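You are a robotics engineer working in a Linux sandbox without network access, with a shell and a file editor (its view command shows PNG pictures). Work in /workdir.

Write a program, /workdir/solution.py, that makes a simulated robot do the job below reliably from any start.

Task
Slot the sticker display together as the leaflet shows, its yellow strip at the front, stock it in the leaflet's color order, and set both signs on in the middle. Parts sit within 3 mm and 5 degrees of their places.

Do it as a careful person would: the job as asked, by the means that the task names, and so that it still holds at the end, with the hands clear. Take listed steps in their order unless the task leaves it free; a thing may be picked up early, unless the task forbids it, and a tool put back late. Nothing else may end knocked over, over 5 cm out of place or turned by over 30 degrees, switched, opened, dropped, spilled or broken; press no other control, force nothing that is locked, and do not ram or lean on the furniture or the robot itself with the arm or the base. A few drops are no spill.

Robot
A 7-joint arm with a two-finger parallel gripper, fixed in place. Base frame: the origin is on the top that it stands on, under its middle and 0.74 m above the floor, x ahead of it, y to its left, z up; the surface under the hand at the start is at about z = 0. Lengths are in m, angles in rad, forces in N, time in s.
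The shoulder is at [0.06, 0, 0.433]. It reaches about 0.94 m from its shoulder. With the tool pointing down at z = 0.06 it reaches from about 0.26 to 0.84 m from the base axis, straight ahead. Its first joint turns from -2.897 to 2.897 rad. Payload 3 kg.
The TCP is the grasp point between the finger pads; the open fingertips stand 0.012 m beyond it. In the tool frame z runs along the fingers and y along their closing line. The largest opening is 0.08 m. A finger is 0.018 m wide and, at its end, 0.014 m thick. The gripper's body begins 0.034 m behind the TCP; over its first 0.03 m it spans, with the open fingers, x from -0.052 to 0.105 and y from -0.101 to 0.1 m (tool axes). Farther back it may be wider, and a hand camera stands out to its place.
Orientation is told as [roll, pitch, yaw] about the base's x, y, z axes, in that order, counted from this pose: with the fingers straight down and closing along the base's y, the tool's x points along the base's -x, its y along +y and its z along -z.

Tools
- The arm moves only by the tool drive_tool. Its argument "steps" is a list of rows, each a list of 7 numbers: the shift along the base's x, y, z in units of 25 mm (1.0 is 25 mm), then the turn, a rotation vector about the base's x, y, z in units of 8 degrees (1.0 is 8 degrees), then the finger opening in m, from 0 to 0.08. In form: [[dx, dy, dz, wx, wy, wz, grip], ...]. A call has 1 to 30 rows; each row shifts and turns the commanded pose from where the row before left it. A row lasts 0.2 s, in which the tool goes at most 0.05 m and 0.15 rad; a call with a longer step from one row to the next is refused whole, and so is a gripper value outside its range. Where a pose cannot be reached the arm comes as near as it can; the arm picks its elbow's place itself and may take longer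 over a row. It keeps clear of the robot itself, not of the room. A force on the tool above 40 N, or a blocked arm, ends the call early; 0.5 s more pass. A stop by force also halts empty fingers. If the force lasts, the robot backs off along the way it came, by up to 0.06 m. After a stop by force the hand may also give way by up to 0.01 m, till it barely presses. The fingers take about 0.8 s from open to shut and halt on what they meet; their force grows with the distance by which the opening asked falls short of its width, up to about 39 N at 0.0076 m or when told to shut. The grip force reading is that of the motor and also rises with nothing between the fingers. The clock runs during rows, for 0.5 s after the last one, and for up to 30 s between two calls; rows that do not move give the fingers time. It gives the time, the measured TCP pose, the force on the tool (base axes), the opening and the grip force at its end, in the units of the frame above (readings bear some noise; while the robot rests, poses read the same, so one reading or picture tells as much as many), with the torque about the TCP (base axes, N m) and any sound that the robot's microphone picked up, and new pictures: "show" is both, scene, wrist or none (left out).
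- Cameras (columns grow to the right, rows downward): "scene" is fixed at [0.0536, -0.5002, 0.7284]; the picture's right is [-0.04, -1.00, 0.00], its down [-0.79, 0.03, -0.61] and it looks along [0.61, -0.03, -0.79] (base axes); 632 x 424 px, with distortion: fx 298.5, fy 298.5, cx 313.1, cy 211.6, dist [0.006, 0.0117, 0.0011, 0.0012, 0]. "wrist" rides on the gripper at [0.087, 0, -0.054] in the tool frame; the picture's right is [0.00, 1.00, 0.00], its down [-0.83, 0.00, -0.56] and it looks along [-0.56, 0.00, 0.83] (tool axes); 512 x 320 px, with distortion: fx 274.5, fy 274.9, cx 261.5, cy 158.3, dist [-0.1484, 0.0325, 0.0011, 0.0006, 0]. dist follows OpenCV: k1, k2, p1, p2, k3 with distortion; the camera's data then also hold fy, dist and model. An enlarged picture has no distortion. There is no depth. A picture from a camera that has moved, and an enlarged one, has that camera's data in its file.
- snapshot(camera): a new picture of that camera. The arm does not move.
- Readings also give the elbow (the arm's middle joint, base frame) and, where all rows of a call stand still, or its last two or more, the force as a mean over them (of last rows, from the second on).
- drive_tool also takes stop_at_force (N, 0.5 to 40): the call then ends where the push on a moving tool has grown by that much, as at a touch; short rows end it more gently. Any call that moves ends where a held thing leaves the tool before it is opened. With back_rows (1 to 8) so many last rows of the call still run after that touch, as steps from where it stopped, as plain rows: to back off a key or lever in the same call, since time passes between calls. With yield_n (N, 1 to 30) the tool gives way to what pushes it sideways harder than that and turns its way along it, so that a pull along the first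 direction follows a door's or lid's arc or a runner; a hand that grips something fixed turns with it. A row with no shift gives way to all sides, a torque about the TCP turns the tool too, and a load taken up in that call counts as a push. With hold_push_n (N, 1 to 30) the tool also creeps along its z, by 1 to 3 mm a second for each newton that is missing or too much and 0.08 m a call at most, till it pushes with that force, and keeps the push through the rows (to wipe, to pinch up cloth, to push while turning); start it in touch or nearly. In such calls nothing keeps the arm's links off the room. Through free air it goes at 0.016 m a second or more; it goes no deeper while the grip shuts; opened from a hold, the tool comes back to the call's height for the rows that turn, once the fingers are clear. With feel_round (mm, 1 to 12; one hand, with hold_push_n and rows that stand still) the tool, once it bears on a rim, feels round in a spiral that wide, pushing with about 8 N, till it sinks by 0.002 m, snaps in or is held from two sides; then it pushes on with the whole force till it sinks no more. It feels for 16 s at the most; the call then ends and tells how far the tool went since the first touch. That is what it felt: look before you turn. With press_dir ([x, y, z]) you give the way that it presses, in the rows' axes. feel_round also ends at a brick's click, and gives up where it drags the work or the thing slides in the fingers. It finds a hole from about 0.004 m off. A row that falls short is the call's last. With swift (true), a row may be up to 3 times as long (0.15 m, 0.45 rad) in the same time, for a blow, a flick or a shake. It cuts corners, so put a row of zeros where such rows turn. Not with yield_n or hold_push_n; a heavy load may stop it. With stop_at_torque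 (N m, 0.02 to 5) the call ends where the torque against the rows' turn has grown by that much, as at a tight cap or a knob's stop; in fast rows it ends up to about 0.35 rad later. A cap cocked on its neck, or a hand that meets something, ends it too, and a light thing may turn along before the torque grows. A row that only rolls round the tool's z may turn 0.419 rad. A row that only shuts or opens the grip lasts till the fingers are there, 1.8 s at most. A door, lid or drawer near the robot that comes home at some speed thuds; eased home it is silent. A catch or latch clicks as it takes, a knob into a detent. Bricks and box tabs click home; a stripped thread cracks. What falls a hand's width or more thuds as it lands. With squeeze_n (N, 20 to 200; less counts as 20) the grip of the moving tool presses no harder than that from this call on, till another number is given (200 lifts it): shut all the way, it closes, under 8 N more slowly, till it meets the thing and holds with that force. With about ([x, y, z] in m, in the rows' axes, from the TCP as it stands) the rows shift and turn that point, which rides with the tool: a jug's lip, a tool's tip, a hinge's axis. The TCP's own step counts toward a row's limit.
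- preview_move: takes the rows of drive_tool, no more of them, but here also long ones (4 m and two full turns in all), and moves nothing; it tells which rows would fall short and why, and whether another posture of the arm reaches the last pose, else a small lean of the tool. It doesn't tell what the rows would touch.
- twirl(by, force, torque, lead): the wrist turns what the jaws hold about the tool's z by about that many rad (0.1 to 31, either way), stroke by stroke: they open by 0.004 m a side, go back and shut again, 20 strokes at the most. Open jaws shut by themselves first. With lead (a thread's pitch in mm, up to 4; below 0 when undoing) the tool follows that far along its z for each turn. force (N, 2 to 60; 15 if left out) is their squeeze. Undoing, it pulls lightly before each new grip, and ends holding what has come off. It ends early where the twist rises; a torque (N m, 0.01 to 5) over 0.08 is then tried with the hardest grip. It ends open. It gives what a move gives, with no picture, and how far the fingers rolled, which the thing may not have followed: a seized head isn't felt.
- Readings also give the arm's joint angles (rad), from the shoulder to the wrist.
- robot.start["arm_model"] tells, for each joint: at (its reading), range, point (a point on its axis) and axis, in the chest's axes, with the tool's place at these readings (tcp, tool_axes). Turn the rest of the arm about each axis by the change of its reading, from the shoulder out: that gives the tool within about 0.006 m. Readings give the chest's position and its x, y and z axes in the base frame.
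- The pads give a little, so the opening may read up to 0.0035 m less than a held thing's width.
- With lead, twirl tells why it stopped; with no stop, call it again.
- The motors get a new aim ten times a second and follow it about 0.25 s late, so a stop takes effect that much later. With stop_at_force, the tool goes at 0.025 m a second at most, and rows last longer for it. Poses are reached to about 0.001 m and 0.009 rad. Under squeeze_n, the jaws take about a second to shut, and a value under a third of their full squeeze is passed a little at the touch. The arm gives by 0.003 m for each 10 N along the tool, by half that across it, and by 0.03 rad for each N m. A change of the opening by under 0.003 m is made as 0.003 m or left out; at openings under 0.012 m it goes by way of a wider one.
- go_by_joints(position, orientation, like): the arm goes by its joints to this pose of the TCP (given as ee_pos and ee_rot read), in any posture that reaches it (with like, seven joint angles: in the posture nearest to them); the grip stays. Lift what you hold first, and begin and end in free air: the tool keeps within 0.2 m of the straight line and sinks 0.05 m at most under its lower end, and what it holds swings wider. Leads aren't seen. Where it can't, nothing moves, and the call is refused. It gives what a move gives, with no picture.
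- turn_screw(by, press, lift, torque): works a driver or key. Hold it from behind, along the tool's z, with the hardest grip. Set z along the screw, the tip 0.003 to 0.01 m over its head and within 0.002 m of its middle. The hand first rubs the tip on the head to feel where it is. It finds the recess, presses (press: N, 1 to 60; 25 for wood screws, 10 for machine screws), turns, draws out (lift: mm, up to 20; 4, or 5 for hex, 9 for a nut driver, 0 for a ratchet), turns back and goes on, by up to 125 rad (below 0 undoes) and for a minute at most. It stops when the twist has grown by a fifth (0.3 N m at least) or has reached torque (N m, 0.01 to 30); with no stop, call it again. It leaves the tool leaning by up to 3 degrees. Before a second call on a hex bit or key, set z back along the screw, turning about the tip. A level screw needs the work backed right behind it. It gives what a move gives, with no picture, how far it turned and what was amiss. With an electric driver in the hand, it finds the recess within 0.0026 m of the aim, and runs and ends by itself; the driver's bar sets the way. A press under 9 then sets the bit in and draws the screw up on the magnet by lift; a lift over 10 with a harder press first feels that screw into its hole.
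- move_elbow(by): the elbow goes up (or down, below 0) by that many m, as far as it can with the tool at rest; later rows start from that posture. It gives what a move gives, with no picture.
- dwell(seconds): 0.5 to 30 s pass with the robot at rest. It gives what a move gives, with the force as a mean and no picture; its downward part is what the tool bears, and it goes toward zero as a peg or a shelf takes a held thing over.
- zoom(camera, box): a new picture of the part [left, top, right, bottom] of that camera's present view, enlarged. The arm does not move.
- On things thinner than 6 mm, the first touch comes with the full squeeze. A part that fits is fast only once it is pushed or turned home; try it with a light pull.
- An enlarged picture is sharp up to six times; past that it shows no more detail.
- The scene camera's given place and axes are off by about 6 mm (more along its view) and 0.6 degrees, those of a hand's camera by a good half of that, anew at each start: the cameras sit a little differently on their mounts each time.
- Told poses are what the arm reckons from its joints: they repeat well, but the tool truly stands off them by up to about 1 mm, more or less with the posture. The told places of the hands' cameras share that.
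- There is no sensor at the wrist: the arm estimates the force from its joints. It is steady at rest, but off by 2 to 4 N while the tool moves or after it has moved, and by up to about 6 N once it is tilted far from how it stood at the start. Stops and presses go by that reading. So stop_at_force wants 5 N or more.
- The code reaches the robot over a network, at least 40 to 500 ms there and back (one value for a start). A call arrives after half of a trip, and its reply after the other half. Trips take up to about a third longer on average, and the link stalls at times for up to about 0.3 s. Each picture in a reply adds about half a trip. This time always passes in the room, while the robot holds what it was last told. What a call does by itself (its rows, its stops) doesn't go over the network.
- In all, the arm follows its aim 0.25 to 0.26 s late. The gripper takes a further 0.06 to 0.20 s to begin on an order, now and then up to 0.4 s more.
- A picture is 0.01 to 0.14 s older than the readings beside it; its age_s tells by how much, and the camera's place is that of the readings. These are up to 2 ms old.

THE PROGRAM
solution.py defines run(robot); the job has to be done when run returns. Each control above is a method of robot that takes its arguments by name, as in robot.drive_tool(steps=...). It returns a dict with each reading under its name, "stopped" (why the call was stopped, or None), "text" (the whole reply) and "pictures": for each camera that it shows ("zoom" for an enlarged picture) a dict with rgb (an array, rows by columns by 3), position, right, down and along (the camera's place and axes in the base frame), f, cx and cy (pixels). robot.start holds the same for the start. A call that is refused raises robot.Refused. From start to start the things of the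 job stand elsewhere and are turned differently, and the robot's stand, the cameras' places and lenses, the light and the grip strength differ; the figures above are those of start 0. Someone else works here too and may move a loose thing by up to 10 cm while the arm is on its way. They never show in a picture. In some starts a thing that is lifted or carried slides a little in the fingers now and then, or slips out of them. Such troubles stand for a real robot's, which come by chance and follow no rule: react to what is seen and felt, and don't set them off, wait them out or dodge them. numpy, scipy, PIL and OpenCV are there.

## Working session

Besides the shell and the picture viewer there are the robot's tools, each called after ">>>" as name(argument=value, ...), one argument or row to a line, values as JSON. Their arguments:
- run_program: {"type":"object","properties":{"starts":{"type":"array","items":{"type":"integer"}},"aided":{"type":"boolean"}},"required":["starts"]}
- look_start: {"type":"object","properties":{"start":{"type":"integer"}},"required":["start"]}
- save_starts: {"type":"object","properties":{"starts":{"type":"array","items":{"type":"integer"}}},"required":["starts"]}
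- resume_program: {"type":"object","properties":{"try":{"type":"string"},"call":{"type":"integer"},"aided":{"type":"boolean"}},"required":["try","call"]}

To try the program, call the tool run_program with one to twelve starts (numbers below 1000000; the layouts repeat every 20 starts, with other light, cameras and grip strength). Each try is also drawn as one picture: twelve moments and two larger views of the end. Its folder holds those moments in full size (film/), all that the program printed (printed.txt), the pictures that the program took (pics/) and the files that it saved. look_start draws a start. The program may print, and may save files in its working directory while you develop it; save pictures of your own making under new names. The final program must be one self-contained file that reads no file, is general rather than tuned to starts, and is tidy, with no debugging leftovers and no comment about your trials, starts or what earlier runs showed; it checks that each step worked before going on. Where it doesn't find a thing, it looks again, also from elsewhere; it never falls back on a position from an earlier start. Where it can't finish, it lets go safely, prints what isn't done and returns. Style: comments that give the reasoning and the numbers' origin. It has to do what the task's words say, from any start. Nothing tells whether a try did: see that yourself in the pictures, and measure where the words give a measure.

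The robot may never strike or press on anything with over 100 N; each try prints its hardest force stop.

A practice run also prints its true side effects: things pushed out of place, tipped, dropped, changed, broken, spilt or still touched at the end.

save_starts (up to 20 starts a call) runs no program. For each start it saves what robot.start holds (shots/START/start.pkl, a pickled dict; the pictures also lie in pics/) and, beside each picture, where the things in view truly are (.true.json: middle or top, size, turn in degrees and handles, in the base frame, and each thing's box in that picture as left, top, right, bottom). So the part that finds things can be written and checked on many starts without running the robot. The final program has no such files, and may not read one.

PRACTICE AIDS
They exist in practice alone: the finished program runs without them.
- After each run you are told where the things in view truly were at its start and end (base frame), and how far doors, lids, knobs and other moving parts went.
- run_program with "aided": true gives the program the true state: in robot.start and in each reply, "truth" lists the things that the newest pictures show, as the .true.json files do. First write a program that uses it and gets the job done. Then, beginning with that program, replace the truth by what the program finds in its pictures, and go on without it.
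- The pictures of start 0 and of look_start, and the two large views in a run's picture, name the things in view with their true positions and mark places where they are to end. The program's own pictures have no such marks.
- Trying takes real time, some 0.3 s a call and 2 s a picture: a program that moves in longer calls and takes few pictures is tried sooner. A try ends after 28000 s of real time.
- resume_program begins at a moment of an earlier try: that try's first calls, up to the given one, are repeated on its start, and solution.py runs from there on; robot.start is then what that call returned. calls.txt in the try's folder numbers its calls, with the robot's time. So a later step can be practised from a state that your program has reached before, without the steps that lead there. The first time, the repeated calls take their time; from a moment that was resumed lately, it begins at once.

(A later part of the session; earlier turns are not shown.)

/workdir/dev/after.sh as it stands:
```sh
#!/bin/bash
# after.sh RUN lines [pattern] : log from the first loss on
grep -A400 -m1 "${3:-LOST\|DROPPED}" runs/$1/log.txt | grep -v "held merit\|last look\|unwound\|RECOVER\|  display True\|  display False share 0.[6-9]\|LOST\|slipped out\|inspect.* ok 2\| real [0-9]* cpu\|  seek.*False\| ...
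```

```bash
cd /workdir && cat src/45_parts.py src/55_plans.py
```

```text
# ----------------------------------------------------------------------------
# The parts: where each goes, how it may be gripped, and the way in
# ----------------------------------------------------------------------------

class Grasp(collections.namedtuple("Grasp", "tool width cost roll face interim", defaults=[0.0, None, False])):
    """The tool's pose in the part's frame, once the fingers are shut.

    roll (rad, about the tool's x): the hand comes down leaning to one side, and the pads tip the part
    over by that much as they close. face: of a plate that is held by its edges, the normal toward the hand.
    interim: it is so far off the middle that the part would swivel between the pads as it is pushed home.
    """

    def leaving(self, pose):
        """The shift that takes the open fingertips off the edges of a plate at this pose."""
        return np.eye(4) if self.face is None else frame(0.015 * pose[:3, :3] @ self.face)

    def over(self, pose, back=0.0):
        """The tool as it is about to grip the part at this pose, or so far back: as straight up as the gripped faces allow."""
        across = (pose @ self.tool)[:3, 1]
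        return shift(*back * unit(EZ - across[2] * across)) @ pose @ self.tool @ turn(EX, self.roll)

    @property
    def gap(self):
        """Wide enough to clear the part. Under 12 mm the fingers would swing wider on their way."""
        return max(self.width + 0.006, 0.0122)

    @property
    def entry_gap(self):
        return self.gap + 2.5 * TIP * abs(np.tan(self.roll))


class Way(collections.namedtuple("Way", "points rims nudges")):
    """How a part comes down to a place, in mm from there and in the display's axes.

    points: x, y, z and maybe a tilt about x (degrees). They keep it off what is beside it for as long as can be.
    rims: the heights at which it may land on something. nudges: the shifts to try then, each both ways.
    """

    def frames(self, touched=()):
        """The ends of the rows, from 2 mm over the last touch. The arm stops 0.25 s late and gives by 1 mm for 2.6 N, so near
        a rim, at the bottom and where it has touched before, it goes 1.3 mm a row: that keeps a touch near 10 N."""
        points = np.array([(*point, 0)[:4] for point in self.points[::-1]], float)
        heights = [*points[:, 2], *(rim + 1.8 - 1.3 * k for rim in (*self.rims, 0, *touched) for k in range(6))]
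        z = np.unique(np.minimum(heights, min(touched, default=np.inf) + 1.8))[::-1]
        x, y, _, tilt = (np.interp(z, points[:, 2], column) for column in points.T)
        return twist(np.c_[x * MM, y * MM, z * MM, np.outer(tilt * DEG, EX)])


STRAIGHT_DOWN = Way([(0, 0, 8)], (5, -5), ())     # onto the mat, from 7 mm too early to 10 mm too late
INTO_HOLDER = Way([(0, 0, 15)], [10], np.outer((1.2, 2.4, 3.6, 4.8), EY))     # it has 1.8 mm to spare


def grasps_at(spot, closing, width, angles=(0,), ahead=0, cost=0.0, inward=-EZ):
    """Grasps from above (or along inward), swung by these angles (degrees) about the closing line, with
    the camera on either side. The TCP lies at the spot (mm), or so far from it toward the camera."""
    grasps = []
    for angle, y in itertools.product(angles, (closing, -closing)):
        z = apply(turn(closing, angle * DEG), inward)
        x = np.cross(y, z)
        grasps.append(Grasp(frame((spot + ahead * x) * MM, np.transpose([x, y, z])), width * MM, cost))
    return grasps


def box_grasps():
    """Across each pair of faces and from all round, so that a box that lies can be fetched and stood up.
    With the TCP 4.5 mm under its top, the fingertips just clear the rail behind a pocket. Over its broad
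    face the TCP stays 1.5 mm outside, or leaning fingertips would reach the table."""
    grasps, half = [], np.array([23, 8.5, 32])
    for closing, outward, inset in itertools.product(np.eye(3), itertools.product((-1, 0, 1), repeat=3), (4.5, 1)):
        outward = np.array(outward)
        spot = 32 * EZ + outward * (half - [inset, -1.5, inset])
        if outward.any() and not outward @ closing and (inset > 1 or not outward[1]) and (outward[1] or not closing[2]):
            # Whatever leaves less of the pads on the box costs.
            cost = 0.5 * (inset == 1) + 0.1 * (abs(outward).sum() > 1) + 0.8 * abs(outward[1]) + 0.3 * closing[2]
            grasps += grasps_at(spot, closing, 2 * half @ closing, range(-45, 46, 15), cost=cost, inward=-unit(outward))
    return grasps


def dip(angle):
    """How far (mm) the fingertips' lowest corner is under the TCP, with the hand swung by so many degrees."""
    return 12 * np.cos(angle * DEG) + 9 * abs(np.sin(angle * DEG))


def clear_of(shape, grasps):
    """Those grasps that keep the hand's body off the part."""
    return [grasp for grasp in grasps
            if distances_to_blocks(apply(inverse(grasp.tool), shape.skin), hand_blocks(grasp.width)[8:]).min() > 0.003]


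def along_top(shape, height, width, offsets, angles=(0,), ahead=0):
    """Grasps across a part's top edge, the fingertips as deep as with the upright TCP at this height."""
    return clear_of(shape, [grasp for x, angle in itertools.product(offsets, angles) for grasp in grasps_at(
        x * EX + (height - 12 + dip(angle)) * EZ, EY, width, [angle], ahead, abs(x) / 50)])


def by_corners(shape, offset, width):
    """Grasps at 45 degrees on a plate's top corners. They serve both when it is upright and when it stands on an end."""
    return [grasp._replace(interim=True)
            for end in (-1, 1) for grasp in along_top(shape, shape.size[2] / MM - 2, width, [end * offset], [end * 45])]


def by_edges(shape, spots, closing, width, angles=(0, -25, 25, -45, 45), tipped=0.0):
    """Grasps for a part that has fallen on its face (its top tipped down by so many degrees more), at these x and z:
    the fingertips 15 mm deep, or 0.8 mm off the floor. The angles count toward the part's top, or else toward its right
    end. Swung by 45 degrees one way as it picks and the other way as it puts, the hand turns the part by a right angle."""
    grasps, thickness = [], shape.size[1] / MM
    for face, (x, z), angle in itertools.product((EY, -EY), spots, angles):
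        spot, up = x * EX + z * EZ, face * np.cos(tipped * DEG) - EZ * np.sin(tipped * DEG)
        cost = 0.5 + np.linalg.norm(spot - shape.middle / MM) / 100
        spot += up * ((shape.vertices / MM - spot) @ up).min() + up * (max(0.8, thickness - 15) + dip(angle))
        grasps += [grasp._replace(face=up if thickness < 15 else None) for grasp in grasps_at(
            spot, unit(closing - (closing @ up) * up), width, [angle * np.cross(closing, face).sum()], cost=cost, inward=-up)]
    return clear_of(shape, grasps)


def rough_grasps(part, floor, alley):
    """For a part that leans on something, or lies askew in an alley where the hand only fits lengthwise:
    level grasps across it, wherever it is narrow enough."""
    points, grasps = apply(part.pose, part.shape.skin) / MM, []
    for along in [*part.level_axes, np.cross(EZ, alley)]:
        closing, stations = np.cross(EZ, along), points @ along
        for station, angle in itertools.product(np.arange(stations.min() + 9, stations.max() - 8, 12), (0, -25, 25)):
            slab = points[abs(stations - station) < 9]
            top = slab[:, 2].max()
            slab = slab[slab[:, 2] > top - 25]
            sides = slab[np.argsort(slab @ closing)[[0, -1]]]
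            tips = max(min(sides[:, 2].min() - 4, top - 15), floor / MM + 0.8)
            spot = station * along + (sides @ closing).mean() * closing + (tips + dip(angle)) * EZ
            grasps += grasps_at(spot, closing, np.ptp(sides @ closing), [angle], cost=abs(station - stations.mean()) / 50)
    return clear_of(part.shape, [grasp._replace(tool=inverse(part.pose) @ grasp.tool) for grasp in grasps if grasp.gap < OPEN])


def stance(shape, turned):
    """The shape so turned, with its middle above the origin and its underside at zero."""
    return shift(*-apply(turned, shape.middle)[:2], -apply(turned, shape.vertices)[:, 2].min()) @ turned


UPRIGHT = np.eye(4)
ON_FACE, ON_END = ([turn(axis, np.pi / 2), turn(-axis, np.pi / 2)] for axis in (EX, EY))


class Part(Thing):
    """A piece of the kit.

    place: where it ends, in the display's frame (mm). turns: the ways round that it may sit there (degrees).
    holder: what it first stands in. firm: whether it bears the gripper's full squeeze.
    """

    def __init__(self, name, shape, grasps, place=None, way=None, turns=(0, 180), holder=None, firm=False):
        super().__init__(name, shape)
        self.grasps, self.place, self.way, self.turns, self.firm = grasps, place, way, turns, firm
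        self.holder = holder and Thing("holder", holder)
        self.falls = [ON_FACE[0], ON_END[0]]    # how else it may come to rest, but for what looks alike
        self.rests = [UPRIGHT, *ON_FACE]        # how it may be set down on its way
        self.prop_lean = None   # degrees; if given, it may be stood on end in a holder, where it leans twice as much
        self.may_lie = False    # whether to reckon with those falls
        self.twin = None        # turns it into a pose that only its print, notches or holes tell from its own
        self.holes = None       # a shape of those holes alone
        self.bother = 3         # what it costs, in carries, to move it out of the way
        self.carrier = None     # the rail that a sign sits on
        self.in_doubt = False   # whether it needs a close look before it is gripped
        self.placed = False
        self.last_seen = None   # where it was when it was lost from sight

    @property
    def upright(self):
        return self.pose[2, 2] > 0.99

    @property
    def level_axes(self):
        return unit(self.pose[:3, :3].T * [1, 1, 0])[abs(self.pose[2, :3]) < 0.7]

    @property
    def stances(self):
        return [stance(self.shape, turned) for turned in [UPRIGHT] + self.falls * self.may_lie]

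    def turned_over(self, axis, angle):
        return frame(self.shape.middle) @ turn(axis, angle * DEG) @ frame(-self.shape.middle)


NUDGES = (0.6 * EY, 0.6 * EX, 1.2 * EY, 1.2 * EX)


def step(name, tier):
    """One that has fallen on its face is stood on its end first, and from there laid on its holes."""
    height = RISE * (tier + 1)
    shape, offsets = step_shape(height), (0, -15, 15, -30, 30, -45, 45)
    grasps = along_top(shape, height - 3, 23.7, offsets, (-45, *range(-40, 41, 10), 45))
    # Between the robot's slab and the leaflet, a step may leave the hand no room unless that leans aside.
    grasps += [grasp._replace(roll=roll * DEG, cost=grasp.cost + 1 + abs(roll) / 10) for roll in (-20, -12, 12, 20)
               for grasp in along_top(shape, height - 3, 23.7, (0, -20, 20, -40, 40), range(-30, 31, 15))]
    grasps += by_edges(shape, [(x, height / 2) for x in (0, -25, 25, -45, 45, -63, 63)], EZ, height)
    way = Way([(0, 3 * tier, RISE + 4), (0, 3 * tier, PEG_HEIGHT + 5), (0, 0, PEG_HEIGHT + 3)], [PEG_HEIGHT], NUDGES)
    part = Part(name, shape, grasps, (0, PEG_Y[tier], 0), way, firm=True)
    part.rests += ON_END
    if not tier:        # it is square in section
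        part.twin, part.holes = part.turned_over(EX, 90), step_shape(height, holes_only=True)
    return part


def side(name, hand):
    """It is gripped in its tall half, as low as the hand's body allows over the top. A push on its far end
    would swivel it between the pads, so it dips its back corner into the slot first (by 2.5 mm, at 3 degrees),
    and the slot then guides the rest."""
    shape, grasps = side_shape(), grasps_at(22 * EX + 76 * EZ, EY, 6)
    # If it has fallen on its face, it is taken between its bottom edge and the flat top of one of its lower two stairs,
    # and stood on its back edge. From there it is taken across its faces.
    grasps += by_edges(shape, [(-45, 15)], EZ, 30) + by_edges(shape, [(-20, 27)], EZ, 54)
    grasps += clear_of(shape, grasps_at(np.array([-6, 0, 46]), EY, 6, (-25, -45, -65), cost=1))
    way = Way([(3 * hand, -1.5, SLOT_DEPTH + 2 * RISE + 6, -3), (3 * hand, -1.5, 16, -3), (0, -1.5, 14, -3),
               (0, -1.5, 8.5, -3), (0, 0.3, 6.5, -3), (0, 0.3, 3)], (SLOT_DEPTH + 2.5, 5),
              (0.6 * EX, 1.2 * EX, 1.2 * EY, 1.8 * EX))
    part = Part(name, shape, grasps, (hand * SIDE_X, 0, -SLOT_DEPTH), way, [90], holder_shape(70), True)
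    part.falls = [*ON_FACE, ON_END[0]]
    part.rests = [UPRIGHT, *part.falls]
    return part


def rail(name, tier):
    """The fingertips stay over its holder (10 mm high). Off the middle, the camera sees its near end.
    One that has fallen on its face is stood on its end in a holder, and taken from there by its upper corner."""
    height, grip = (46, 42) if tier == 3 else (22, 24)
    shape = rail_shape(height)
    grasps = (along_top(shape, grip, 5, (0, -20, 20, -40, 40), range(-30, 31, 10), ahead=12)
              + by_corners(shape, 72, 5)
              + by_edges(shape, [(x, height / 2) for x in (0, -30, 30, -58, 58, -80, 80, -89, 89)], EZ, height))
    part = Part(name, shape, grasps, (0, RAIL_Y[tier], min(tier, 2) * RISE),
                Way([(0, 0, height + 4)], (height, height / 2), NUDGES), holder=holder_shape(118), firm=True)
    part.twin, part.prop_lean = part.turned_over(EY, 180), 5
    return part


def frame_parts():
    """In the leaflet's order."""
    return [step("low step", 0), step("high step", 1), side("left side", -1), side("right side", 1),
            *map(rail, ("front rail", "middle rail", "rear rail", "back panel"), range(4))]


def sign(name, shape, grasps, place, way, tipped):
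    """One that has fallen rests on its foot and its top edge, so it is turned by more than a right angle."""
    part = Part(name, shape, grasps, place, way)
    part.rests = [UPRIGHT, turn(EX, (90 + tipped) * DEG), turn(-EX, (90 + tipped) * DEG)]
    part.falls = part.rests[1:2]
    return part


def signs():
    # The small sign is gripped by its ends: across it, the hand's body would meet the back panel.
    shape, swings, nudges = sign_shape("red", 10, 36, 31, (22.5, 10, 10)), range(-40, 41, 20), np.outer((0.5, 1, 1.5, 2), EY)
    grasps = (grasps_at(31 * EZ, EX, 36, swings) + grasps_at(35 * EZ, EX, 36, swings, cost=0.3)
              + grasps_at(35 * EZ, EY, 3, swings, cost=0.3) + by_edges(shape, [(0, 22)], EX, 36, (0, 25, 47, 50), 8.2))
    small = sign("small sign", shape, grasps, (0, RAIL_Y[0], 22 - 10), Way([(0, 0, 13)], [10], nudges), 8.2)
    # If the header has fallen, it is stood up as a rail is.
    shape = sign_shape("amber", 16, 130, 81, (53, 94, 30))
    grasps = (along_top(shape, 76, 3, (0, -20, 20), range(-30, 31, 10)) + by_corners(shape, 48, 3)
              + by_edges(shape, [(x, 50) for x in (-30, 30, -52, 52)], EZ, 62, tipped=2.4))
    way = Way([(0, 2, 38), (0, 2, 21), (0, 0, 19)], [16], nudges)
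    header = sign("header sign", shape, grasps, (0, RAIL_Y[3], 94 - 16), way, 2.4)
    header.prop_lean = 10
    return small, header


def boxes():
    grasps = box_grasps()
    stock = {colour: Part(colour + " box", box_shape(colour), grasps) for colour in BOX_COLOURS}
    for box in stock.values():
        box.may_lie, box.twin, box.bother = True, box.turned_over(EY, 180), 1.5
        box.rests += ON_END
    return stock


def assign(box, row, column):
    """Gives a box its place. Rows count from the front and columns from the left; a row is stocked from the right."""
    # A row has 5 mm to spare, and most of that is kept for the last box to go in. A sign's foot reaches
    # 1.6 mm into the middle of the front pocket and of the back one, so those rows stand off it.
    box.place = ((column - 1) * BOX_PITCH + (0.2, 0.8, 0.4)[column], (RAIL_Y[row] + RAIL_Y[row + 1]) / 2 + 0.6 * (1 - row), row * RISE)
    # It passes its neighbour's top at 64 mm, the side and the rail behind it at 46, the rail before it at 22.
    x, y = -2.5 * (column > 0), -1.5 + 0.6 * (row == 2)
    inward = EX if column == 0 else -EX
    box.way = Way([(-2.5, y, 68), (-2.5, y, 53), (x, y, 50), (x, y, 32), (x, 0, 28), (x, 0, 15), (0, 0, 10)],
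                  (46, 22), (inward, EY, 2 * inward))
    return box


# ----------------------------------------------------------------------------
# Planning: a chain of carries takes a part from stop to stop, till it is in its place
# ----------------------------------------------------------------------------

PICK, PUT = 0, 1
LEAST_ROOM = (0.0015, 0.0005)   # for the hand as it picks a part, and as it puts one: then the part guides it
MOST_LEAN = 52 * DEG
CARRY_PRICE = 3.0               # on a scale where the hand's leaning by one radian costs 1

# A stop has a price for setting the part down there, and one for leaving it there. Its kind is "home" (the part's
# place in the display), "mat", "holder" (on end in one) or "dump" (on the mat, but tilted as it was found).
Stop = collections.namedtuple("Stop", "pose price end_price kind", defaults=["mat"])
# The hands are the tool poses and openings that the carry needs room for; blockers are the loose things in that room.
Carry = collections.namedtuple("Carry", "part grasp opening stop price hands blockers")


class Chains:
    """The prices of picking and of putting a part, at each stop and with each grasp. Stop 0 is where it is.
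    They start out hopeful, and only those on the cheapest chain are checked, over and over, till that one stands."""

    def __init__(self, bench, part, grasps, stops, loose):
        self.bench, self.part, self.kinematics = bench, part, bench.arm.chain
        self.stops = [Stop(part.pose, np.inf, np.inf)] + stops
        self.grasps, self.obstacles = grasps, Obstacles(bench.things(part))
        self.tolls = np.array([CARRY_PRICE * thing.bother if thing in loose else np.inf for thing in self.obstacles.things])
        poses, stop_prices, self.end_prices, kinds = map(np.array, zip(*self.stops))
        floors = np.minimum(lowest(poses, part.shape.corners[None, [0, -1]])[:, 0], bench.level)
        self.prices = np.stack([self.hopeful_prices(grasp, poses, floors) for grasp in self.grasps], -1)
        self.prices[PUT] += stop_prices[:, None] + 3 * CARRY_PRICE * np.outer(kinds == "home", [g.interim for g in grasps])
        self.within_reach, self.checks, self.rooms = set(), {}, {}
        if part is bench.held:
            self.prices[PICK, 0], self.rooms[PICK, 0, 0] = 0, np.full(len(self.tolls), Obstacles.FAR)

    def hopeful_prices(self, grasp, poses, floors):
        """Leaning costs, and so do a wrist near its stop, a long turn of it, and the likes of what went wrong before."""
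        tools = poses @ np.array([grasp.tool @ turn(EX, grasp.roll), grasp.tool])[:, None]
        lean, wrist = lean_of(tools), self.kinematics.wrist_turn(tools)
        prices = lean + 0.02 * (wrist - self.kinematics.middle[6]) ** 2
        prices[PICK] += CARRY_PRICE + grasp.cost
        prices[PICK, 0] += 0.05 * abs(wrist[PICK, 0] - self.kinematics.wrist_turn(self.bench.arm.pose))
        prices[PUT] += 0.05 * abs(wrist[PUT] - wrist[PICK, 0])
        for mishap in self.bench.mishaps:       # alike means within 15 mm and 20 degrees
            prices += 1.5 * np.exp(-(((tools - mishap) / [0.5, 0.5, 0.5, 0.015]) ** 2).sum((-2, -1)))
        return np.where((lean < MOST_LEAN) & (lowest(tools, hand_blocks(grasp.gap)).min(-1) > floors), prices, np.inf)

    def tool(self, kind, s, g):
        return self.grasps[g].over(self.stops[s].pose) if kind == PICK else self.stops[s].pose @ self.grasps[g].tool

    def hands(self, kind, s, g):
        """The tool poses and openings on the way to a stop and from it, the lowest first."""
        grasp, tool = self.grasps[g], self.tool(kind, s, g)
        if kind == PICK:
            near = grasp.over(self.stops[s].pose, 0.02)
            return [(T, grasp.entry_gap) for T in [tool, between(tool, near, 0.5), near] + self.bench.column(near, 0.08)]
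        # Shut, the pads may overhang the part and land on the one beside it.
        off = grasp.leaving(self.stops[s].pose) @ tool
        return ([(T, grasp.gap) for T in [tool, off] + self.bench.column(off, 0.1)]
                + [(T, grasp.width - 0.002) for T in [tool] + self.bench.column(tool, 0.02)])

    def check_reach(self, kind, s):
        """The first 15 mm up must go without a change of lean: the part may still be in its holder."""
        hopefuls = np.nonzero(np.isfinite(self.prices[kind, s]))[0]
        poses = [T for g in hopefuls for tool in [self.tool(kind, s, g)]
                 for T in (tool, shift(z=0.015) @ tool, self.kinematics.eased(shift(z=0.12) @ tool))]
        self.prices[kind, s, hopefuls[~self.kinematics.solve(poses)[1].reshape(-1, 3).all(1)]] = np.inf
        self.within_reach.add((kind, s))

    def check(self, kind, s, g):
        """Raises a price to the true one. It pauses at each rise, as the link may then be of no more interest."""
        if (kind, s) not in self.within_reach:
            self.check_reach(kind, s)
        hands, rooms = self.hands(kind, s, g), np.full(len(self.tolls), Obstacles.FAR)
        if np.isinf(self.prices[kind, s, g]) or self.bench.headroom(*hands[0]) < LEAST_ROOM[PUT]:
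            self.prices[kind, s, g] = np.inf
            yield True
        for tool, gap in hands:
            clear = rooms >= LEAST_ROOM[kind]
            rooms = np.minimum(rooms, self.obstacles.distances(tool, hand_blocks(gap)))
            if toll := self.tolls[clear & (rooms < LEAST_ROOM[kind])].sum():
                self.prices[kind, s, g] += toll
                yield True
        # Tight room costs, and so does an arm that is folded to its limit.
        self.prices[kind, s, g] += (max(0, (1, 0.5)[kind] - rooms[rooms >= LEAST_ROOM[kind]].min() / 0.008)
                                    + 5 * apart(hands[0][0], self.kinematics.eased(hands[0][0]))[1])
        self.rooms[kind, s, g] = rooms

    def cheapest(self):
        """The picks and puts of the cheapest chain of up to four carries, by the prices so far."""
        to_go = self.end_prices
        for _ in range(4):
            onward = self.prices[PUT] + to_go[:, None]
            totals = self.prices[PICK] + onward.min(0)
            to_go, before = np.minimum(to_go, totals.min(1)), to_go
            if (to_go == before).all():
                break
        chain, s = [], 0
        while to_go[s] < self.end_prices[s]:
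            g = totals[s].argmin()
            chain += [(PICK, s, g), (PUT, s := onward[:, g].argmin(), g)]
        return chain

    def first_carry(self):
        """The first carry of the cheapest chain that stands the checks; or None."""
        for _ in range(4000):       # some twenty seconds' worth
            chain = self.cheapest()
            unchecked = [link for link in chain if link not in self.rooms]
            if not unchecked:
                return self.carry(*chain[:2]) if chain else None
            for link in unchecked:
                if next(self.checks.setdefault(link, self.check(*link)), False):
                    break
        return None

    def carry(self, pick, put):
        grasp, tool = self.grasps[pick[2]], self.tool(*pick)
        # Room to spare goes into a wider opening, unless that takes a finger down to the floor.
        spare = min(self.rooms[pick].min() - 0.002, self.bench.headroom(tool, grasp.entry_gap) / (abs(tool[2, 1]) + 0.01))
        blocked = (self.rooms[pick] < LEAST_ROOM[PICK]) | (self.rooms[put] < LEAST_ROOM[PUT])
        return Carry(self.part, grasp, min(OPEN, grasp.entry_gap + np.clip(spare, 0, 0.012)), self.stops[put[1]],
                     self.prices[pick] + self.prices[put], self.hands(*pick) + self.hands(*put),
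                     list(itertools.compress(self.obstacles.things, blocked)))
```

```bash
cd /workdir && ls runs/026_start94 | head -20; ls runs/026_start94 | wc -l; dev/after.sh 026_start94 70 | tail -60 | cut -c1-220; cat dev/hooks.py
```

```text
calls.txt
film
film.png
log.txt
pics
printed.txt
solution.py
start.pkl
state026.pkl
state040.pkl
state054.pkl
state068.pkl
state082.pkl
state095.pkl
state108.pkl
state123.pkl
state138.pkl
state158.pkl
state167.pkl
state179.pkl
305
[156  321s]   DROPPED ON PURPOSE small sign from 55 mm
[160  329s]   seek small sign True (502.7 -274.2 44.9) 
[167  350s]   STUDIED small sign True [0.94, 1.44, 1.23] at (-0 -37 28) up [0.   0.01 1.  ] 
[167  350s]   already in place
[174  365s]   took header sign (0 0 76) w 3 open 22 gap 3.1 lean 0 price 3.03 r 0.75 
[177  372s]   DROPPED ON PURPOSE header sign from 145 mm
[190  407s]   STUDIED header sign False [-0.0, 0.6] False 
[213  472s]   STUDIED header sign False [0.31, 0.68] False 
[220  498s]   STUDIED header sign False [0.23, 0.62] False 
[241  566s]   STUDIED header sign False [0.07, 0.25] False 
[248  593s]   STUDIED header sign False [0.45, 0.57] False 
[248  593s] TROUBLE in find : the header sign was not found
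[271  656s]   STUDIED header sign False [0.48] False 
[278  682s]   STUDIED header sign False [0.3, 0.58] False 
[300  753s]   STUDIED header sign False [0.34, 0.72] False 
[307  779s]   STUDIED header sign False [0.52] False 
[307  779s] TROUBLE in find : the header sign was not found
[330  842s]   STUDIED header sign False [0.73] False 
[337  869s]   STUDIED header sign False [0.36, 0.65] False 
[360  953s]   STUDIED header sign False [0.1, 0.68] False 
[360  953s] TROUBLE in find : the header sign was not found
[383 1016s]   STUDIED header sign False [0.64, 0.69] False 
[390 1043s]   STUDIED header sign False [0.65] False 
[411 1111s]   STUDIED header sign False [0.58, 0.62] False 
[418 1138s]   STUDIED header sign False [0.26] False 
[418 1138s] TROUBLE in find : the header sign was not found
[441 1201s]   STUDIED header sign False [0.54, 0.64] False 
[448 1228s]   STUDIED header sign False [0.31, 0.56] False 
[469 1294s]   STUDIED header sign False [0.54, 0.52] False 
[476 1321s]   STUDIED header sign False [0.4] False 
[476 1321s] TROUBLE in find : the header sign was not found
[478 1323s] REVIEW
[501 1387s]   STUDIED header sign False [0.45] False 
[510 1418s]   STUDIED header sign False [0.38, 0.72] False 
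[526 1505s]   STUDIED header sign False [0.47, 0.61] False 
[526 1505s] TROUBLE in find : the header sign was not found
[549 1568s]   STUDIED header sign False [0.65] False 
[556 1595s]   STUDIED header sign False [0.56, 0.65] False 
[578 1665s]   STUDIED header sign False [0.19, 0.56] False 
[585 1692s]   STUDIED header sign False [0.43, 0.59] False 
[585 1692s] TROUBLE in find : the header sign was not found
[608 1755s]   STUDIED header sign False [0.35, 0.53] False 
[615 1782s]   STUDIED header sign False [0.34] False 
[636 1849s]   STUDIED header sign False [0.34, 0.63] False 
[643 1876s]   STUDIED header sign False [0.47] False 
[643 1876s] TROUBLE in find : the header sign was not found
[666 1939s]   STUDIED header sign False [0.37, 0.63] False 
[673 1966s]   STUDIED header sign False [0.6] False 
[694 2032s]   STUDIED header sign False [0.1, 0.61] False 
[701 2059s]   STUDIED header sign False [0.25, 0.48] False 
[701 2059s] TROUBLE in find : the header sign was not found
[724 2122s]   STUDIED header sign False [0.53] False 
[731 2149s]   STUDIED header sign False [0.67] False 
[749 2279s]   STUDIED header sign False [0.54, 0.6] False 
[757 2308s]   STUDIED header sign False [] False 
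[757 2308s] TROUBLE in find : the header sign was not found
[762 2313s] END real 1907

# ---- dev hooks (not part of the final program)
import time as _time, pickle as _pickle, traceback as _tb, os as _os, json as _json
_CFG = _json.load(open('/workdir/dev/cfg.json'))
_CFG.update(_CFG.get('per', {}).get(_os.getcwd().split('start')[-1], {}))
_LOG = open("log.txt", "w")
_S = dict(n=0, truth=[], job=None, t0=_time.time(), k=0, sim=0)
class _Stop(BaseException): pass
def log(*a):
    print(f"[{_S['n']:3d} {_S['sim']:4.0f}s]", *a, file=_LOG, flush=True)
def _f(v, k=1000, d=1):
    return "(" + " ".join(f"{x*k:.{d}f}" for x in np.ravel(v)) + ")"
def _six(T):
    s = untwist(T); return _f(s[:3]) + _f(s[3:], 1 / DEG)
class _Robot:
    def __init__(self, r, start): self.r = r; self.start = start; self.Refused = r.Refused
    def __getattr__(self, name):
        fn = getattr(self.r, name)
        def call(**kw):
            if _time.time() - _S['t0'] > _CFG['real']: raise _Stop('watchdog')
            if _S['n'] - _S.get('n0', 0) >= _CFG.get('calls', 1e9): raise _Stop('calls')
            out = fn(**kw); _S['n'] += 1; _S['sim'] = out.get('time_s', _S['sim'])
            if out.get('truth'): _S['truth'] = out['truth']
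            if name == 'drive_tool':
                _S['text'] = out['text']
                if out['stopped'] and 'stop_at_force' not in kw or out['stopped'] and 'force' not in str(out['stopped']) and 'touch' not in str(out['stopped']): log('STOPPED', out['stopped'], '|', out['text'][:300].replace('\n', ' '))
                for line in out['text'].split('\n'):
                    if 'sound' in line.lower() or 'heard' in line.lower(): log('SOUND', line)
            return out
        return call
def _wrap(cls, name, after=None, before=None):
    fn = getattr(cls, name)
    def w(self, *a, **k):
        ctx = before(self, *a, **k) if before else None
        try: out = fn(self, *a, **k)
        except Trouble as e:
            if not getattr(e, 'logged', 0):
                log('TROUBLE in', name, ':', e); e.logged = 1
                if 'short' in str(e): log('   goal', _f(a[0][-1][:3, 3]) if name == 'move' else '', 'text', _S['text'].replace('\n', ' ')[:900])
            raise
        if after: after(self, ctx, out, *a, **k)
        return out
    setattr(cls, name, w)
def _state(self):
    return dict(gap=self.arm.gap, error=self.camera.error, gain=self.camera.gain, hand=self.arm.pose, reading={k: v for k, v in self.arm.reading.items() if k in ('ee_pos', 'ee_rot', 'finger_gap', 'time_s', 'joint angles')},
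                things={t.name: t.pose for t in self.backdrop() + [self.mat] if t.name != 'holder'}, holders=[(t.shape.size[0], t.pose) for t in self.holders], owners={p.name: p.holder.pose for p in self.parts if p.holder in self.holders}, may_lie=[p.name for p in self.parts if p.may_lie], held_by=self.held_by and tuple(self.held_by), placed=[p.name for p in self.parts if p.placed],
                held=self.held and self.held.name, bare=self.bare.votes.astype(np.float16), grasp=self.grasp, truth=_S['truth'], mount=self.mount, offset=self.arm.offset, held_gap=self.held_gap, taken_from=self.taken_from,
                sequence=[p.name for p in self.sequence], doubt=[p.name for p in self.parts if p.in_doubt], mishaps=self.mishaps, aim=self.arm.aim, last_seen={p.name: p.last_seen for p in self.parts}, grip=self.arm.grip, ceiling=self.unseen)
def _restore(job, d):
    job.by = {t.name: t for t in job.parts + [job.base, job.leaflet, job.mat, job.table, job.pedestal]}
    for name, pose in d['things'].items(): job.by[name].pose = pose
    job.holders = []
    owners = d.get('owners') or {p.name: P for p, (l, P) in zip(sorted([p for p in job.parts if p.holder], key=lambda part: -len(part.shape.specks) * part.shape.speck_area), d['holders'])}
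    for n, P in owners.items(): job.by[n].holder.pose = P; job.holders.append(job.by[n].holder)
    for n in d.get('may_lie', []): job.by[n].may_lie = True
    job.held_by = d.get('held_by') and Grasp(*d['held_by'])
    for name in d['placed']: job.by[name].placed = True
    job.held = job.by[d['held']] if d['held'] else None; job.grasp = d['grasp']; job.held_gap = d.get('held_gap', d['gap']); job.taken_from = d.get('taken_from')
    job.camera.error, job.camera.gain, job.unseen = d['error'], d['gain'], d.get('ceiling', 0.135)
    job.mount, job.arm.offset, job.arm.grip = d.get('mount', job.mount), d.get('offset', np.zeros(3)), d.get('grip', OPEN)
    job.bare.votes = d['bare'].astype(float)
    if 'sequence' in d: job.sequence = [job.by[n] for n in d['sequence']]
    for i, p in enumerate(job.sequence[9:-1]): assign(p, i // 3, 2 - i % 3)
    for n in d.get('doubt', []): job.by[n].in_doubt = True
    job.mishaps = list(d.get('mishaps', []))
    for n, v in d.get('last_seen', {}).items(): job.by[n].last_seen = v
def _dump(self, view, name):
    _pickle.dump(dict(_state(self), rgb=view.rgb.astype(np.uint8), told=view.told, f=view.f, centre=view.centre), open(f"{name}{_S['n']:03d}.pkl", "wb"))
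_wrap(Bench, 'snap', lambda self, ctx, view, *a, **k: _dump(self, view, 'view'))
def _true(self, part):
    key = {'side': 'side', 'rail': 'rail', 'box': part.name.split()[0]}.get(part.name.split()[1], part.name.split()[0])
    L = _S['truth'] if isinstance(_S['truth'], list) else _S['truth'].get('things', [])
    L = [t for t in L if key in t['name'] and 'centre' in t]
    if not L or part.pose is None: return ''
    t = min(L, key=lambda t: np.linalg.norm(t['centre'] - part.middle))
    return ' TRUE-est ' + _f(self.base.pose[:3, :3].T @ (t['centre'] - part.middle), d=0) + ' tilt %s/%.0f' % (t.get('tilt'), np.arccos(np.clip(part.pose[2, 2], -1, 1)) / DEG) + ' yaw %.0f' % ((t['yaw'] - heading(part.pose[:3, 0]) / DEG + 45) % 90 - 45)
def _track(self, before, out, part, view, *a):
    if out is False or (out and (apart(before, part.pose)[0] > 0.003 or apart(before, part.pose)[1] > 0.05)):
        log('  track', part.name, out, 'merit %.2f' % _S.get('merit', 0), _six(inverse(before) @ part.pose), _true(self, part))
_wrap(Job, 'track', _track, lambda self, part, view, *a: part.pose)
_refine = refine
def refine(*a):
    _S['merit'] = _refine(*a); return _S['merit']
_fit = fit
def fit(*a):
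    out = _fit(*a); _S['share'] = out[0]; return out
_wrap(Bench, 'seek', lambda self, c, out, part, *a, **k: _S.get('started') and log('  seek', part.name, out, out and _f(part.middle), _true(self, part)))
def _sd(self, before, out, view=None):
    d = apart(before, self.base.pose)
    if not out or _S['share'] < 0.8 or d[0] > 0.0007 or d[1] > 0.004: log('  display', out, 'share %.2f' % _S['share'], _six(inverse(before) @ self.base.pose))
_wrap(Job, 'sight_display', _sd, lambda self, view=None: self.base.pose)
def _sh(self, before, out, view):
    log('  held merit %.2f' % out, _six(inverse(before) @ self.grasp), 'gap %.1f' % (self.arm.gap * 1000), _true(self, self.held))
    if _CFG.get('scene') and self.held:
        v = View(self.robot.start['pictures']['scene'], Camera()); u = v.project(self.held.middle)
        u = np.clip(u, (66, 44), (566, 380)); box = [int(x) for x in np.r_[u - (66, 44), u + (66, 44)]]
        _dump(self, View(self.robot.zoom(camera='scene', box=box)['pictures']['zoom'], Camera()), 'scene')
_wrap(Job, 'sight_held', _sh, lambda self, view: self.grasp)
def _lower(self, c, out, goal, *a):
    T = inverse(self.base.pose); r = self.arm.reading
    log('  lower h=%.1f' % (out * 1000), 'off', _f((T[:3, :3] @ (self.held.pose[:3, 3] - goal[:3, 3]))[:2]), 'F', _f(T[:3, :3] @ r['contact_force'], 1, 0), '' if r['stopped'] else 'free', 'LIMIT' if 'limit' in str(r['stopped']) else '')
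_wrap(Job, 'lower', _lower)
def _take(self, c, out, part, grasp):
    log('  took', part.name, _f(grasp.tool[:3, 3], d=0), 'w %.0f open %.0f gap %.1f lean %.0f roll %.0f price %.2f' % (grasp.width * 1000, _S['carry'].opening * 1000, self.arm.gap * 1000, lean_of(self.arm.pose) / DEG, grasp.roll / DEG, _S['carry'].price), 'r %.2f' % np.linalg.norm(self.arm.pose[:2, 3]), c)
def _pre(self, part):
    _S['started'] = 1; log(part.name.upper(), 'real %.0f cpu %.0f j3 %.1f' % (_time.time() - _S['t0'], _time.process_time(), self.arm.reading['joint angles'][2]))
    _pickle.dump(_state(self), open(f"state{_S['n']:03d}.pkl", "wb"))
    if _CFG.get('until', '-') in part.name: raise _Stop('until')
_wrap(Job, 'take', _take, lambda self, part, plan: _true(self, part))
_wrap(Job, 'advance', None, _pre)
_wrap(Job, 'approach', lambda self, c, out, w: (_S.update(carry=out), out is None and log('  already in place')))
_wrap(Job, 'set_down', lambda self, c, out, goal, *a: log('  parked at', _f(apply(inverse(self.base.pose), goal[:3, 3]), d=0), 'up', goal[2, :3].round(1)))
_wrap(Bench, 'lose', None, lambda self, part: log('  LOST', part.name))
_wrap(Arm, 'unwind', lambda self, c, out: log('  unwound', c, self.reading['joint angles']), lambda self: self.reading['joint angles'])
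def _insp(self, c, out, part, views):
    m = frame(part.shape.middle); d = apart(self.nearest_place(part) @ m, part.pose @ m)
    log('  inspect', part.name, 'ok' if out else 'BAD', len(views), 'merit %.2f %.1f mm %.1f deg' % (_S['merit'], d[0] * 1000, d[1] / DEG), _f(apply(inverse(self.base.pose), part.pose[:3, 3]) - np.array(part.place) * MM), _true(self, part))
_wrap(Job, 'inspect', _insp)
def _refit(self, before, out, part, view):
    if part is _S.get('taking'):
        log('  last look %.2f' % out, _six(inverse(before) @ part.pose), _true(self, part))
_wrap(Job, 'refit', _refit, lambda self, part, view: part.pose)
_wrap(Job, 'close_in', lambda *a: _S.update(taking=None), lambda self, part, plan: _S.update(taking=part))
_mbv = merit_by_view
def merit_by_view(*a):
    out = _mbv(*a); _S.setdefault('finds', []).append(round(float(out), 2)); return out
_wrap(Bench, 'judge', lambda self, c, out, part, *a: log('  STUDIED', part.name, out, _S['finds'], out and ('at ' + _f(apply(inverse(self.base.pose), part.middle), d=0) + ' up %s' % part.pose[2, :3].round(2)), _true(self, part)), lambda self, *a: _S.update(finds=[], merit=0))
_wrap(Job, 'recover', None, lambda self: (_S.update(taking=None), log('  RECOVER', self.held and self.held.name)))
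_wrap(Job, 'shove', lambda self, c, out, part: log('  SHOVED', part.name, _f(part.middle - c)), lambda self, part: part.middle)
_wrap(Job, 'review', None, lambda self: log('REVIEW'))
_wrap(Job, 'plan', lambda self, c, out, part, *a, **k: (_time.process_time() - c > 2 or not out) and log('  plan', part.name, 'cpu %.1f' % (_time.process_time() - c), out and out.part.name), lambda *a, **k: _time.process_time())
for _n in ('insert', 'hover', 'travel', 'move', 'find', 'make_sure_of'): _wrap(Job, _n)
# drops on purpose: cfg "drops": {part name or "box": share of the carry}
_travel = Job.travel
def _dropping(self, goal):
    want = _CFG.get('drops', {}); key = self.held and next((k for k in want if k in self.held.name and _S.setdefault('dropped', []).count(k) < want[k] and self.held.name not in _S['dropped']), None)
    if key:
        _S['dropped'] += list({key, self.held.name}); path = self.route(goal); rng = np.random.default_rng(_S['n'])
        k = int(len(path) * rng.uniform(*_CFG.get('where', (0.15, 0.7)))); self.arm.follow(path[:k + 1], pace=0.03); g = self.arm.grip
        self.arm.grip = self.arm.gap + 0.004; self.arm.follow(path[k + 1:k + 3] or path[-1:], pace=0.03); self.arm.set_grip(g)
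        log('  DROPPED ON PURPOSE', self.held.name, 'from %.0f mm' % ((self.underside(self.arm.pose) - self.level) * 1000)); self.check_hold()
    _travel(self, goal)
Job.travel = _dropping
_see_to = Job.see_to
Job.see_to = lambda self, part: None if _CFG.get('skip', '-') in part.name else _see_to(self, part)
_run = run
def run(robot):
    start = robot.start
    if 'arm_model' not in start or start['time_s'] > 1:
        def _when(folder, n): return float([l for l in open(f'{folder}/calls.txt') if l.split()[0] == str(n)][0].split()[1])
        folder, n = min(_CFG['resume'], key=lambda r: abs(_when(*r) - start['time_s'])); _S['n'] = n; _S['n0'] = n
        log('RESUMED', folder, n, start.get('time_s'), start.get('joint angles'))
        start = _pickle.load(open(f'{folder}/start.pkl', 'rb'))
        f = f'{folder}/state{n:03d}.pkl'
        d = _pickle.load(open(f if _os.path.exists(f) else f'{folder}/view{n:03d}.pkl', 'rb'))
        def prepare(job):
            _S['started'] = 1; _restore(job, d); job.arm.read(robot.start if 'ee_pos' in robot.start else dict(start, **d['reading'])); job.arm.aim = job.arm.told
        Job.prepare = prepare
    _pickle.dump(start, open('start.pkl', 'wb')); log('CFG', _os.getcwd(), _CFG.get('drops'))
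    try: _run(_Robot(robot, start))
    except _Stop as e: log('STOP', e)
    except Exception: log(_tb.format_exc()); raise
    log('END real %.0f' % (_time.time() - _S['t0']))
```

```bash
cd /workdir && cat dev/off.py
```

```text
# offline helpers: load solution + a saved view as a Job
import sys, os, pickle, glob, time
sys.path.insert(0,'/workdir/dev')
exec(''.join(open(f).read() for f in sorted(glob.glob('/workdir/src/*.py'))))
from util import save
class FakeRobot:
    def __init__(s,start): s.start=start
_h=open('/workdir/dev/hooks.py').read(); exec(_h[_h.index('def _restore'):_h.index('def _dump')])
def load_view(run,n=None,kind='view'):
    d0=glob.glob(f'/workdir/runs/{run}')[0]
    f=sorted(glob.glob(d0+'/view*.pkl'))[-1] if n is None else f'{d0}/{kind}{n:03d}.pkl'
    d=pickle.load(open(f,'rb'))
    st=d0+'/start.pkl'
    job=Job(FakeRobot(pickle.load(open(st if os.path.exists(st) else f"/workdir/shots/{int(d0.split('start')[-1])%20}/start.pkl",'rb'))))
    _restore(job,d); H=d['hand']
    job.arm.read(dict(job.arm.reading,finger_gap=d['gap'])); job.arm.pose=job.arm.aim=H; job.truth=d['truth']
    if 'rgb' not in d: return job,None
    T=d['told']
    view=View(dict(rgb=d['rgb'],position=T[:3,3],right=T[:3,0],down=T[:3,1],along=T[:3,2],f=d['f'],cx=d['centre'][0],cy=d['centre'][1]),job.camera if kind=='view' else Camera(),Thing('hand',fingers_shape(round(d['gap']/MM*2)/2),H))
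    return job,view
def draw(view,things,scale=2):
    im=np.clip(view.rgb,0,255).astype(np.uint8); im=cv2.resize(im,None,fx=scale,fy=scale,interpolation=cv2.INTER_CUBIC)
    for t in things:
        P,sl,off=edge_offsets(view,t,[o for o in things if o is not t],2)
        for q,o in zip((view.project(P)+.5)*scale-.5,off): cv2.circle(im,tuple(int(x) for x in np.round(q)),0,(0,255,0) if abs(o)<0.8 else (255,0,255),-1)
    return np.ascontiguousarray(im[::-1,::-1])
def dry_run(job,verbose=True,only=None):
    for w in job.sequence if only is None else [job.by[only]]:
        for k in range(12):
            if w.placed: break
            t=time.time(); c=job.plan(w)
            if not c and not w.upright and (b:=max(job.shoves(w),key=lambda o:o[0],default=None)):
                print('   SHOVE',f3(b[2],d=0)); w.pose=frame(b[2]-0.012*unit(b[2]))@w.pose; continue
            if not c:
                print('   FAIL',w.name,'r %.2f'%np.linalg.norm(w.middle[:2]),f3(apply(inverse(job.base.pose),w.middle),d=0),'t %.1f'%(time.time()-t)); w.pose=job.places(w)[0]; w.placed=True; break
            part,last,goal=c.part,c.stop.kind=='home',c.stop.pose
            l=lean_of(c.grasp.over(part.pose))/DEG
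            if verbose or not last or c.price>4.5 or time.time()-t>2: print('  ',w.name,'|',part.name if part is not w else '','' if last else c.stop.kind.upper()+f3(apply(inverse(job.base.pose),goal[:3,3]),d=0)+str(goal[2,:3].round(1)),f3(c.grasp.tool[:3,3],d=0),'w %.0f'%(c.grasp.width*1000),'lean %.0f %.0f'%(l,lean_of(goal@c.grasp.tool)/DEG),'roll %.0f'%(c.grasp.roll/DEG),'price %.2f open %.0f t %.1f'%(c.price-3,c.opening*1000,time.time()-t))
            if not part.carrier and not part.holder:
                cells=np.argwhere(np.isfinite(job.bare.votes)); job.bare.votes[tuple(cells[np.linalg.norm(job.bare.points(cells)-part.middle*[1,1,0],axis=1)<0.045].T)]=1
            part.pose=goal; part.placed=last
        else: print('   LOOP',w.name)
def f3(v,k=1000,d=1): return "("+" ".join(f"{x*k:.{d}f}" for x in np.ravel(v))+")"
def six(T):
    s=untwist(T); return f3(s[:3])+f3(s[3:],1/DEG)
if __name__=='__main__':
    # off.py run scale cols n n n : overlays with the poses known at the next saved view
    run,scale,cols=sys.argv[1],int(sys.argv[2]),int(sys.argv[3]); ims=[]
    for n in sys.argv[4:]:
        job,view=load_view(run,int(n)); ims.append(draw(view,job.things(),scale) if scale>1 else np.ascontiguousarray(view.rgb.astype(np.uint8)[::-1,::-1]))
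        cv2.putText(ims[-1],n,(4,14),0,0.5,(255,0,255),1)
    save('a',ims,cols)
```

```bash
cd /workdir && ls runs/026_start94/view1[7-9]* | xargs -n1 basename | tr '\n' ' '; N=$(ls runs/026_start94/view1[89]* | xargs -n1 basename | sed 's/view//;s/.pkl//' | head -6 | tr '\n' ' '); python3 dev/off.py 026_start94 1 3 $N; python3 -c "
from PIL import Image; print(Image.open('/workdir/v/a.png').size)"
```

```text
view171.pkl view181.pkl view183.pkl view185.pkl view187.pkl view190.pkl view192.pkl view195.pkl view197.pkl (1536, 640)
```

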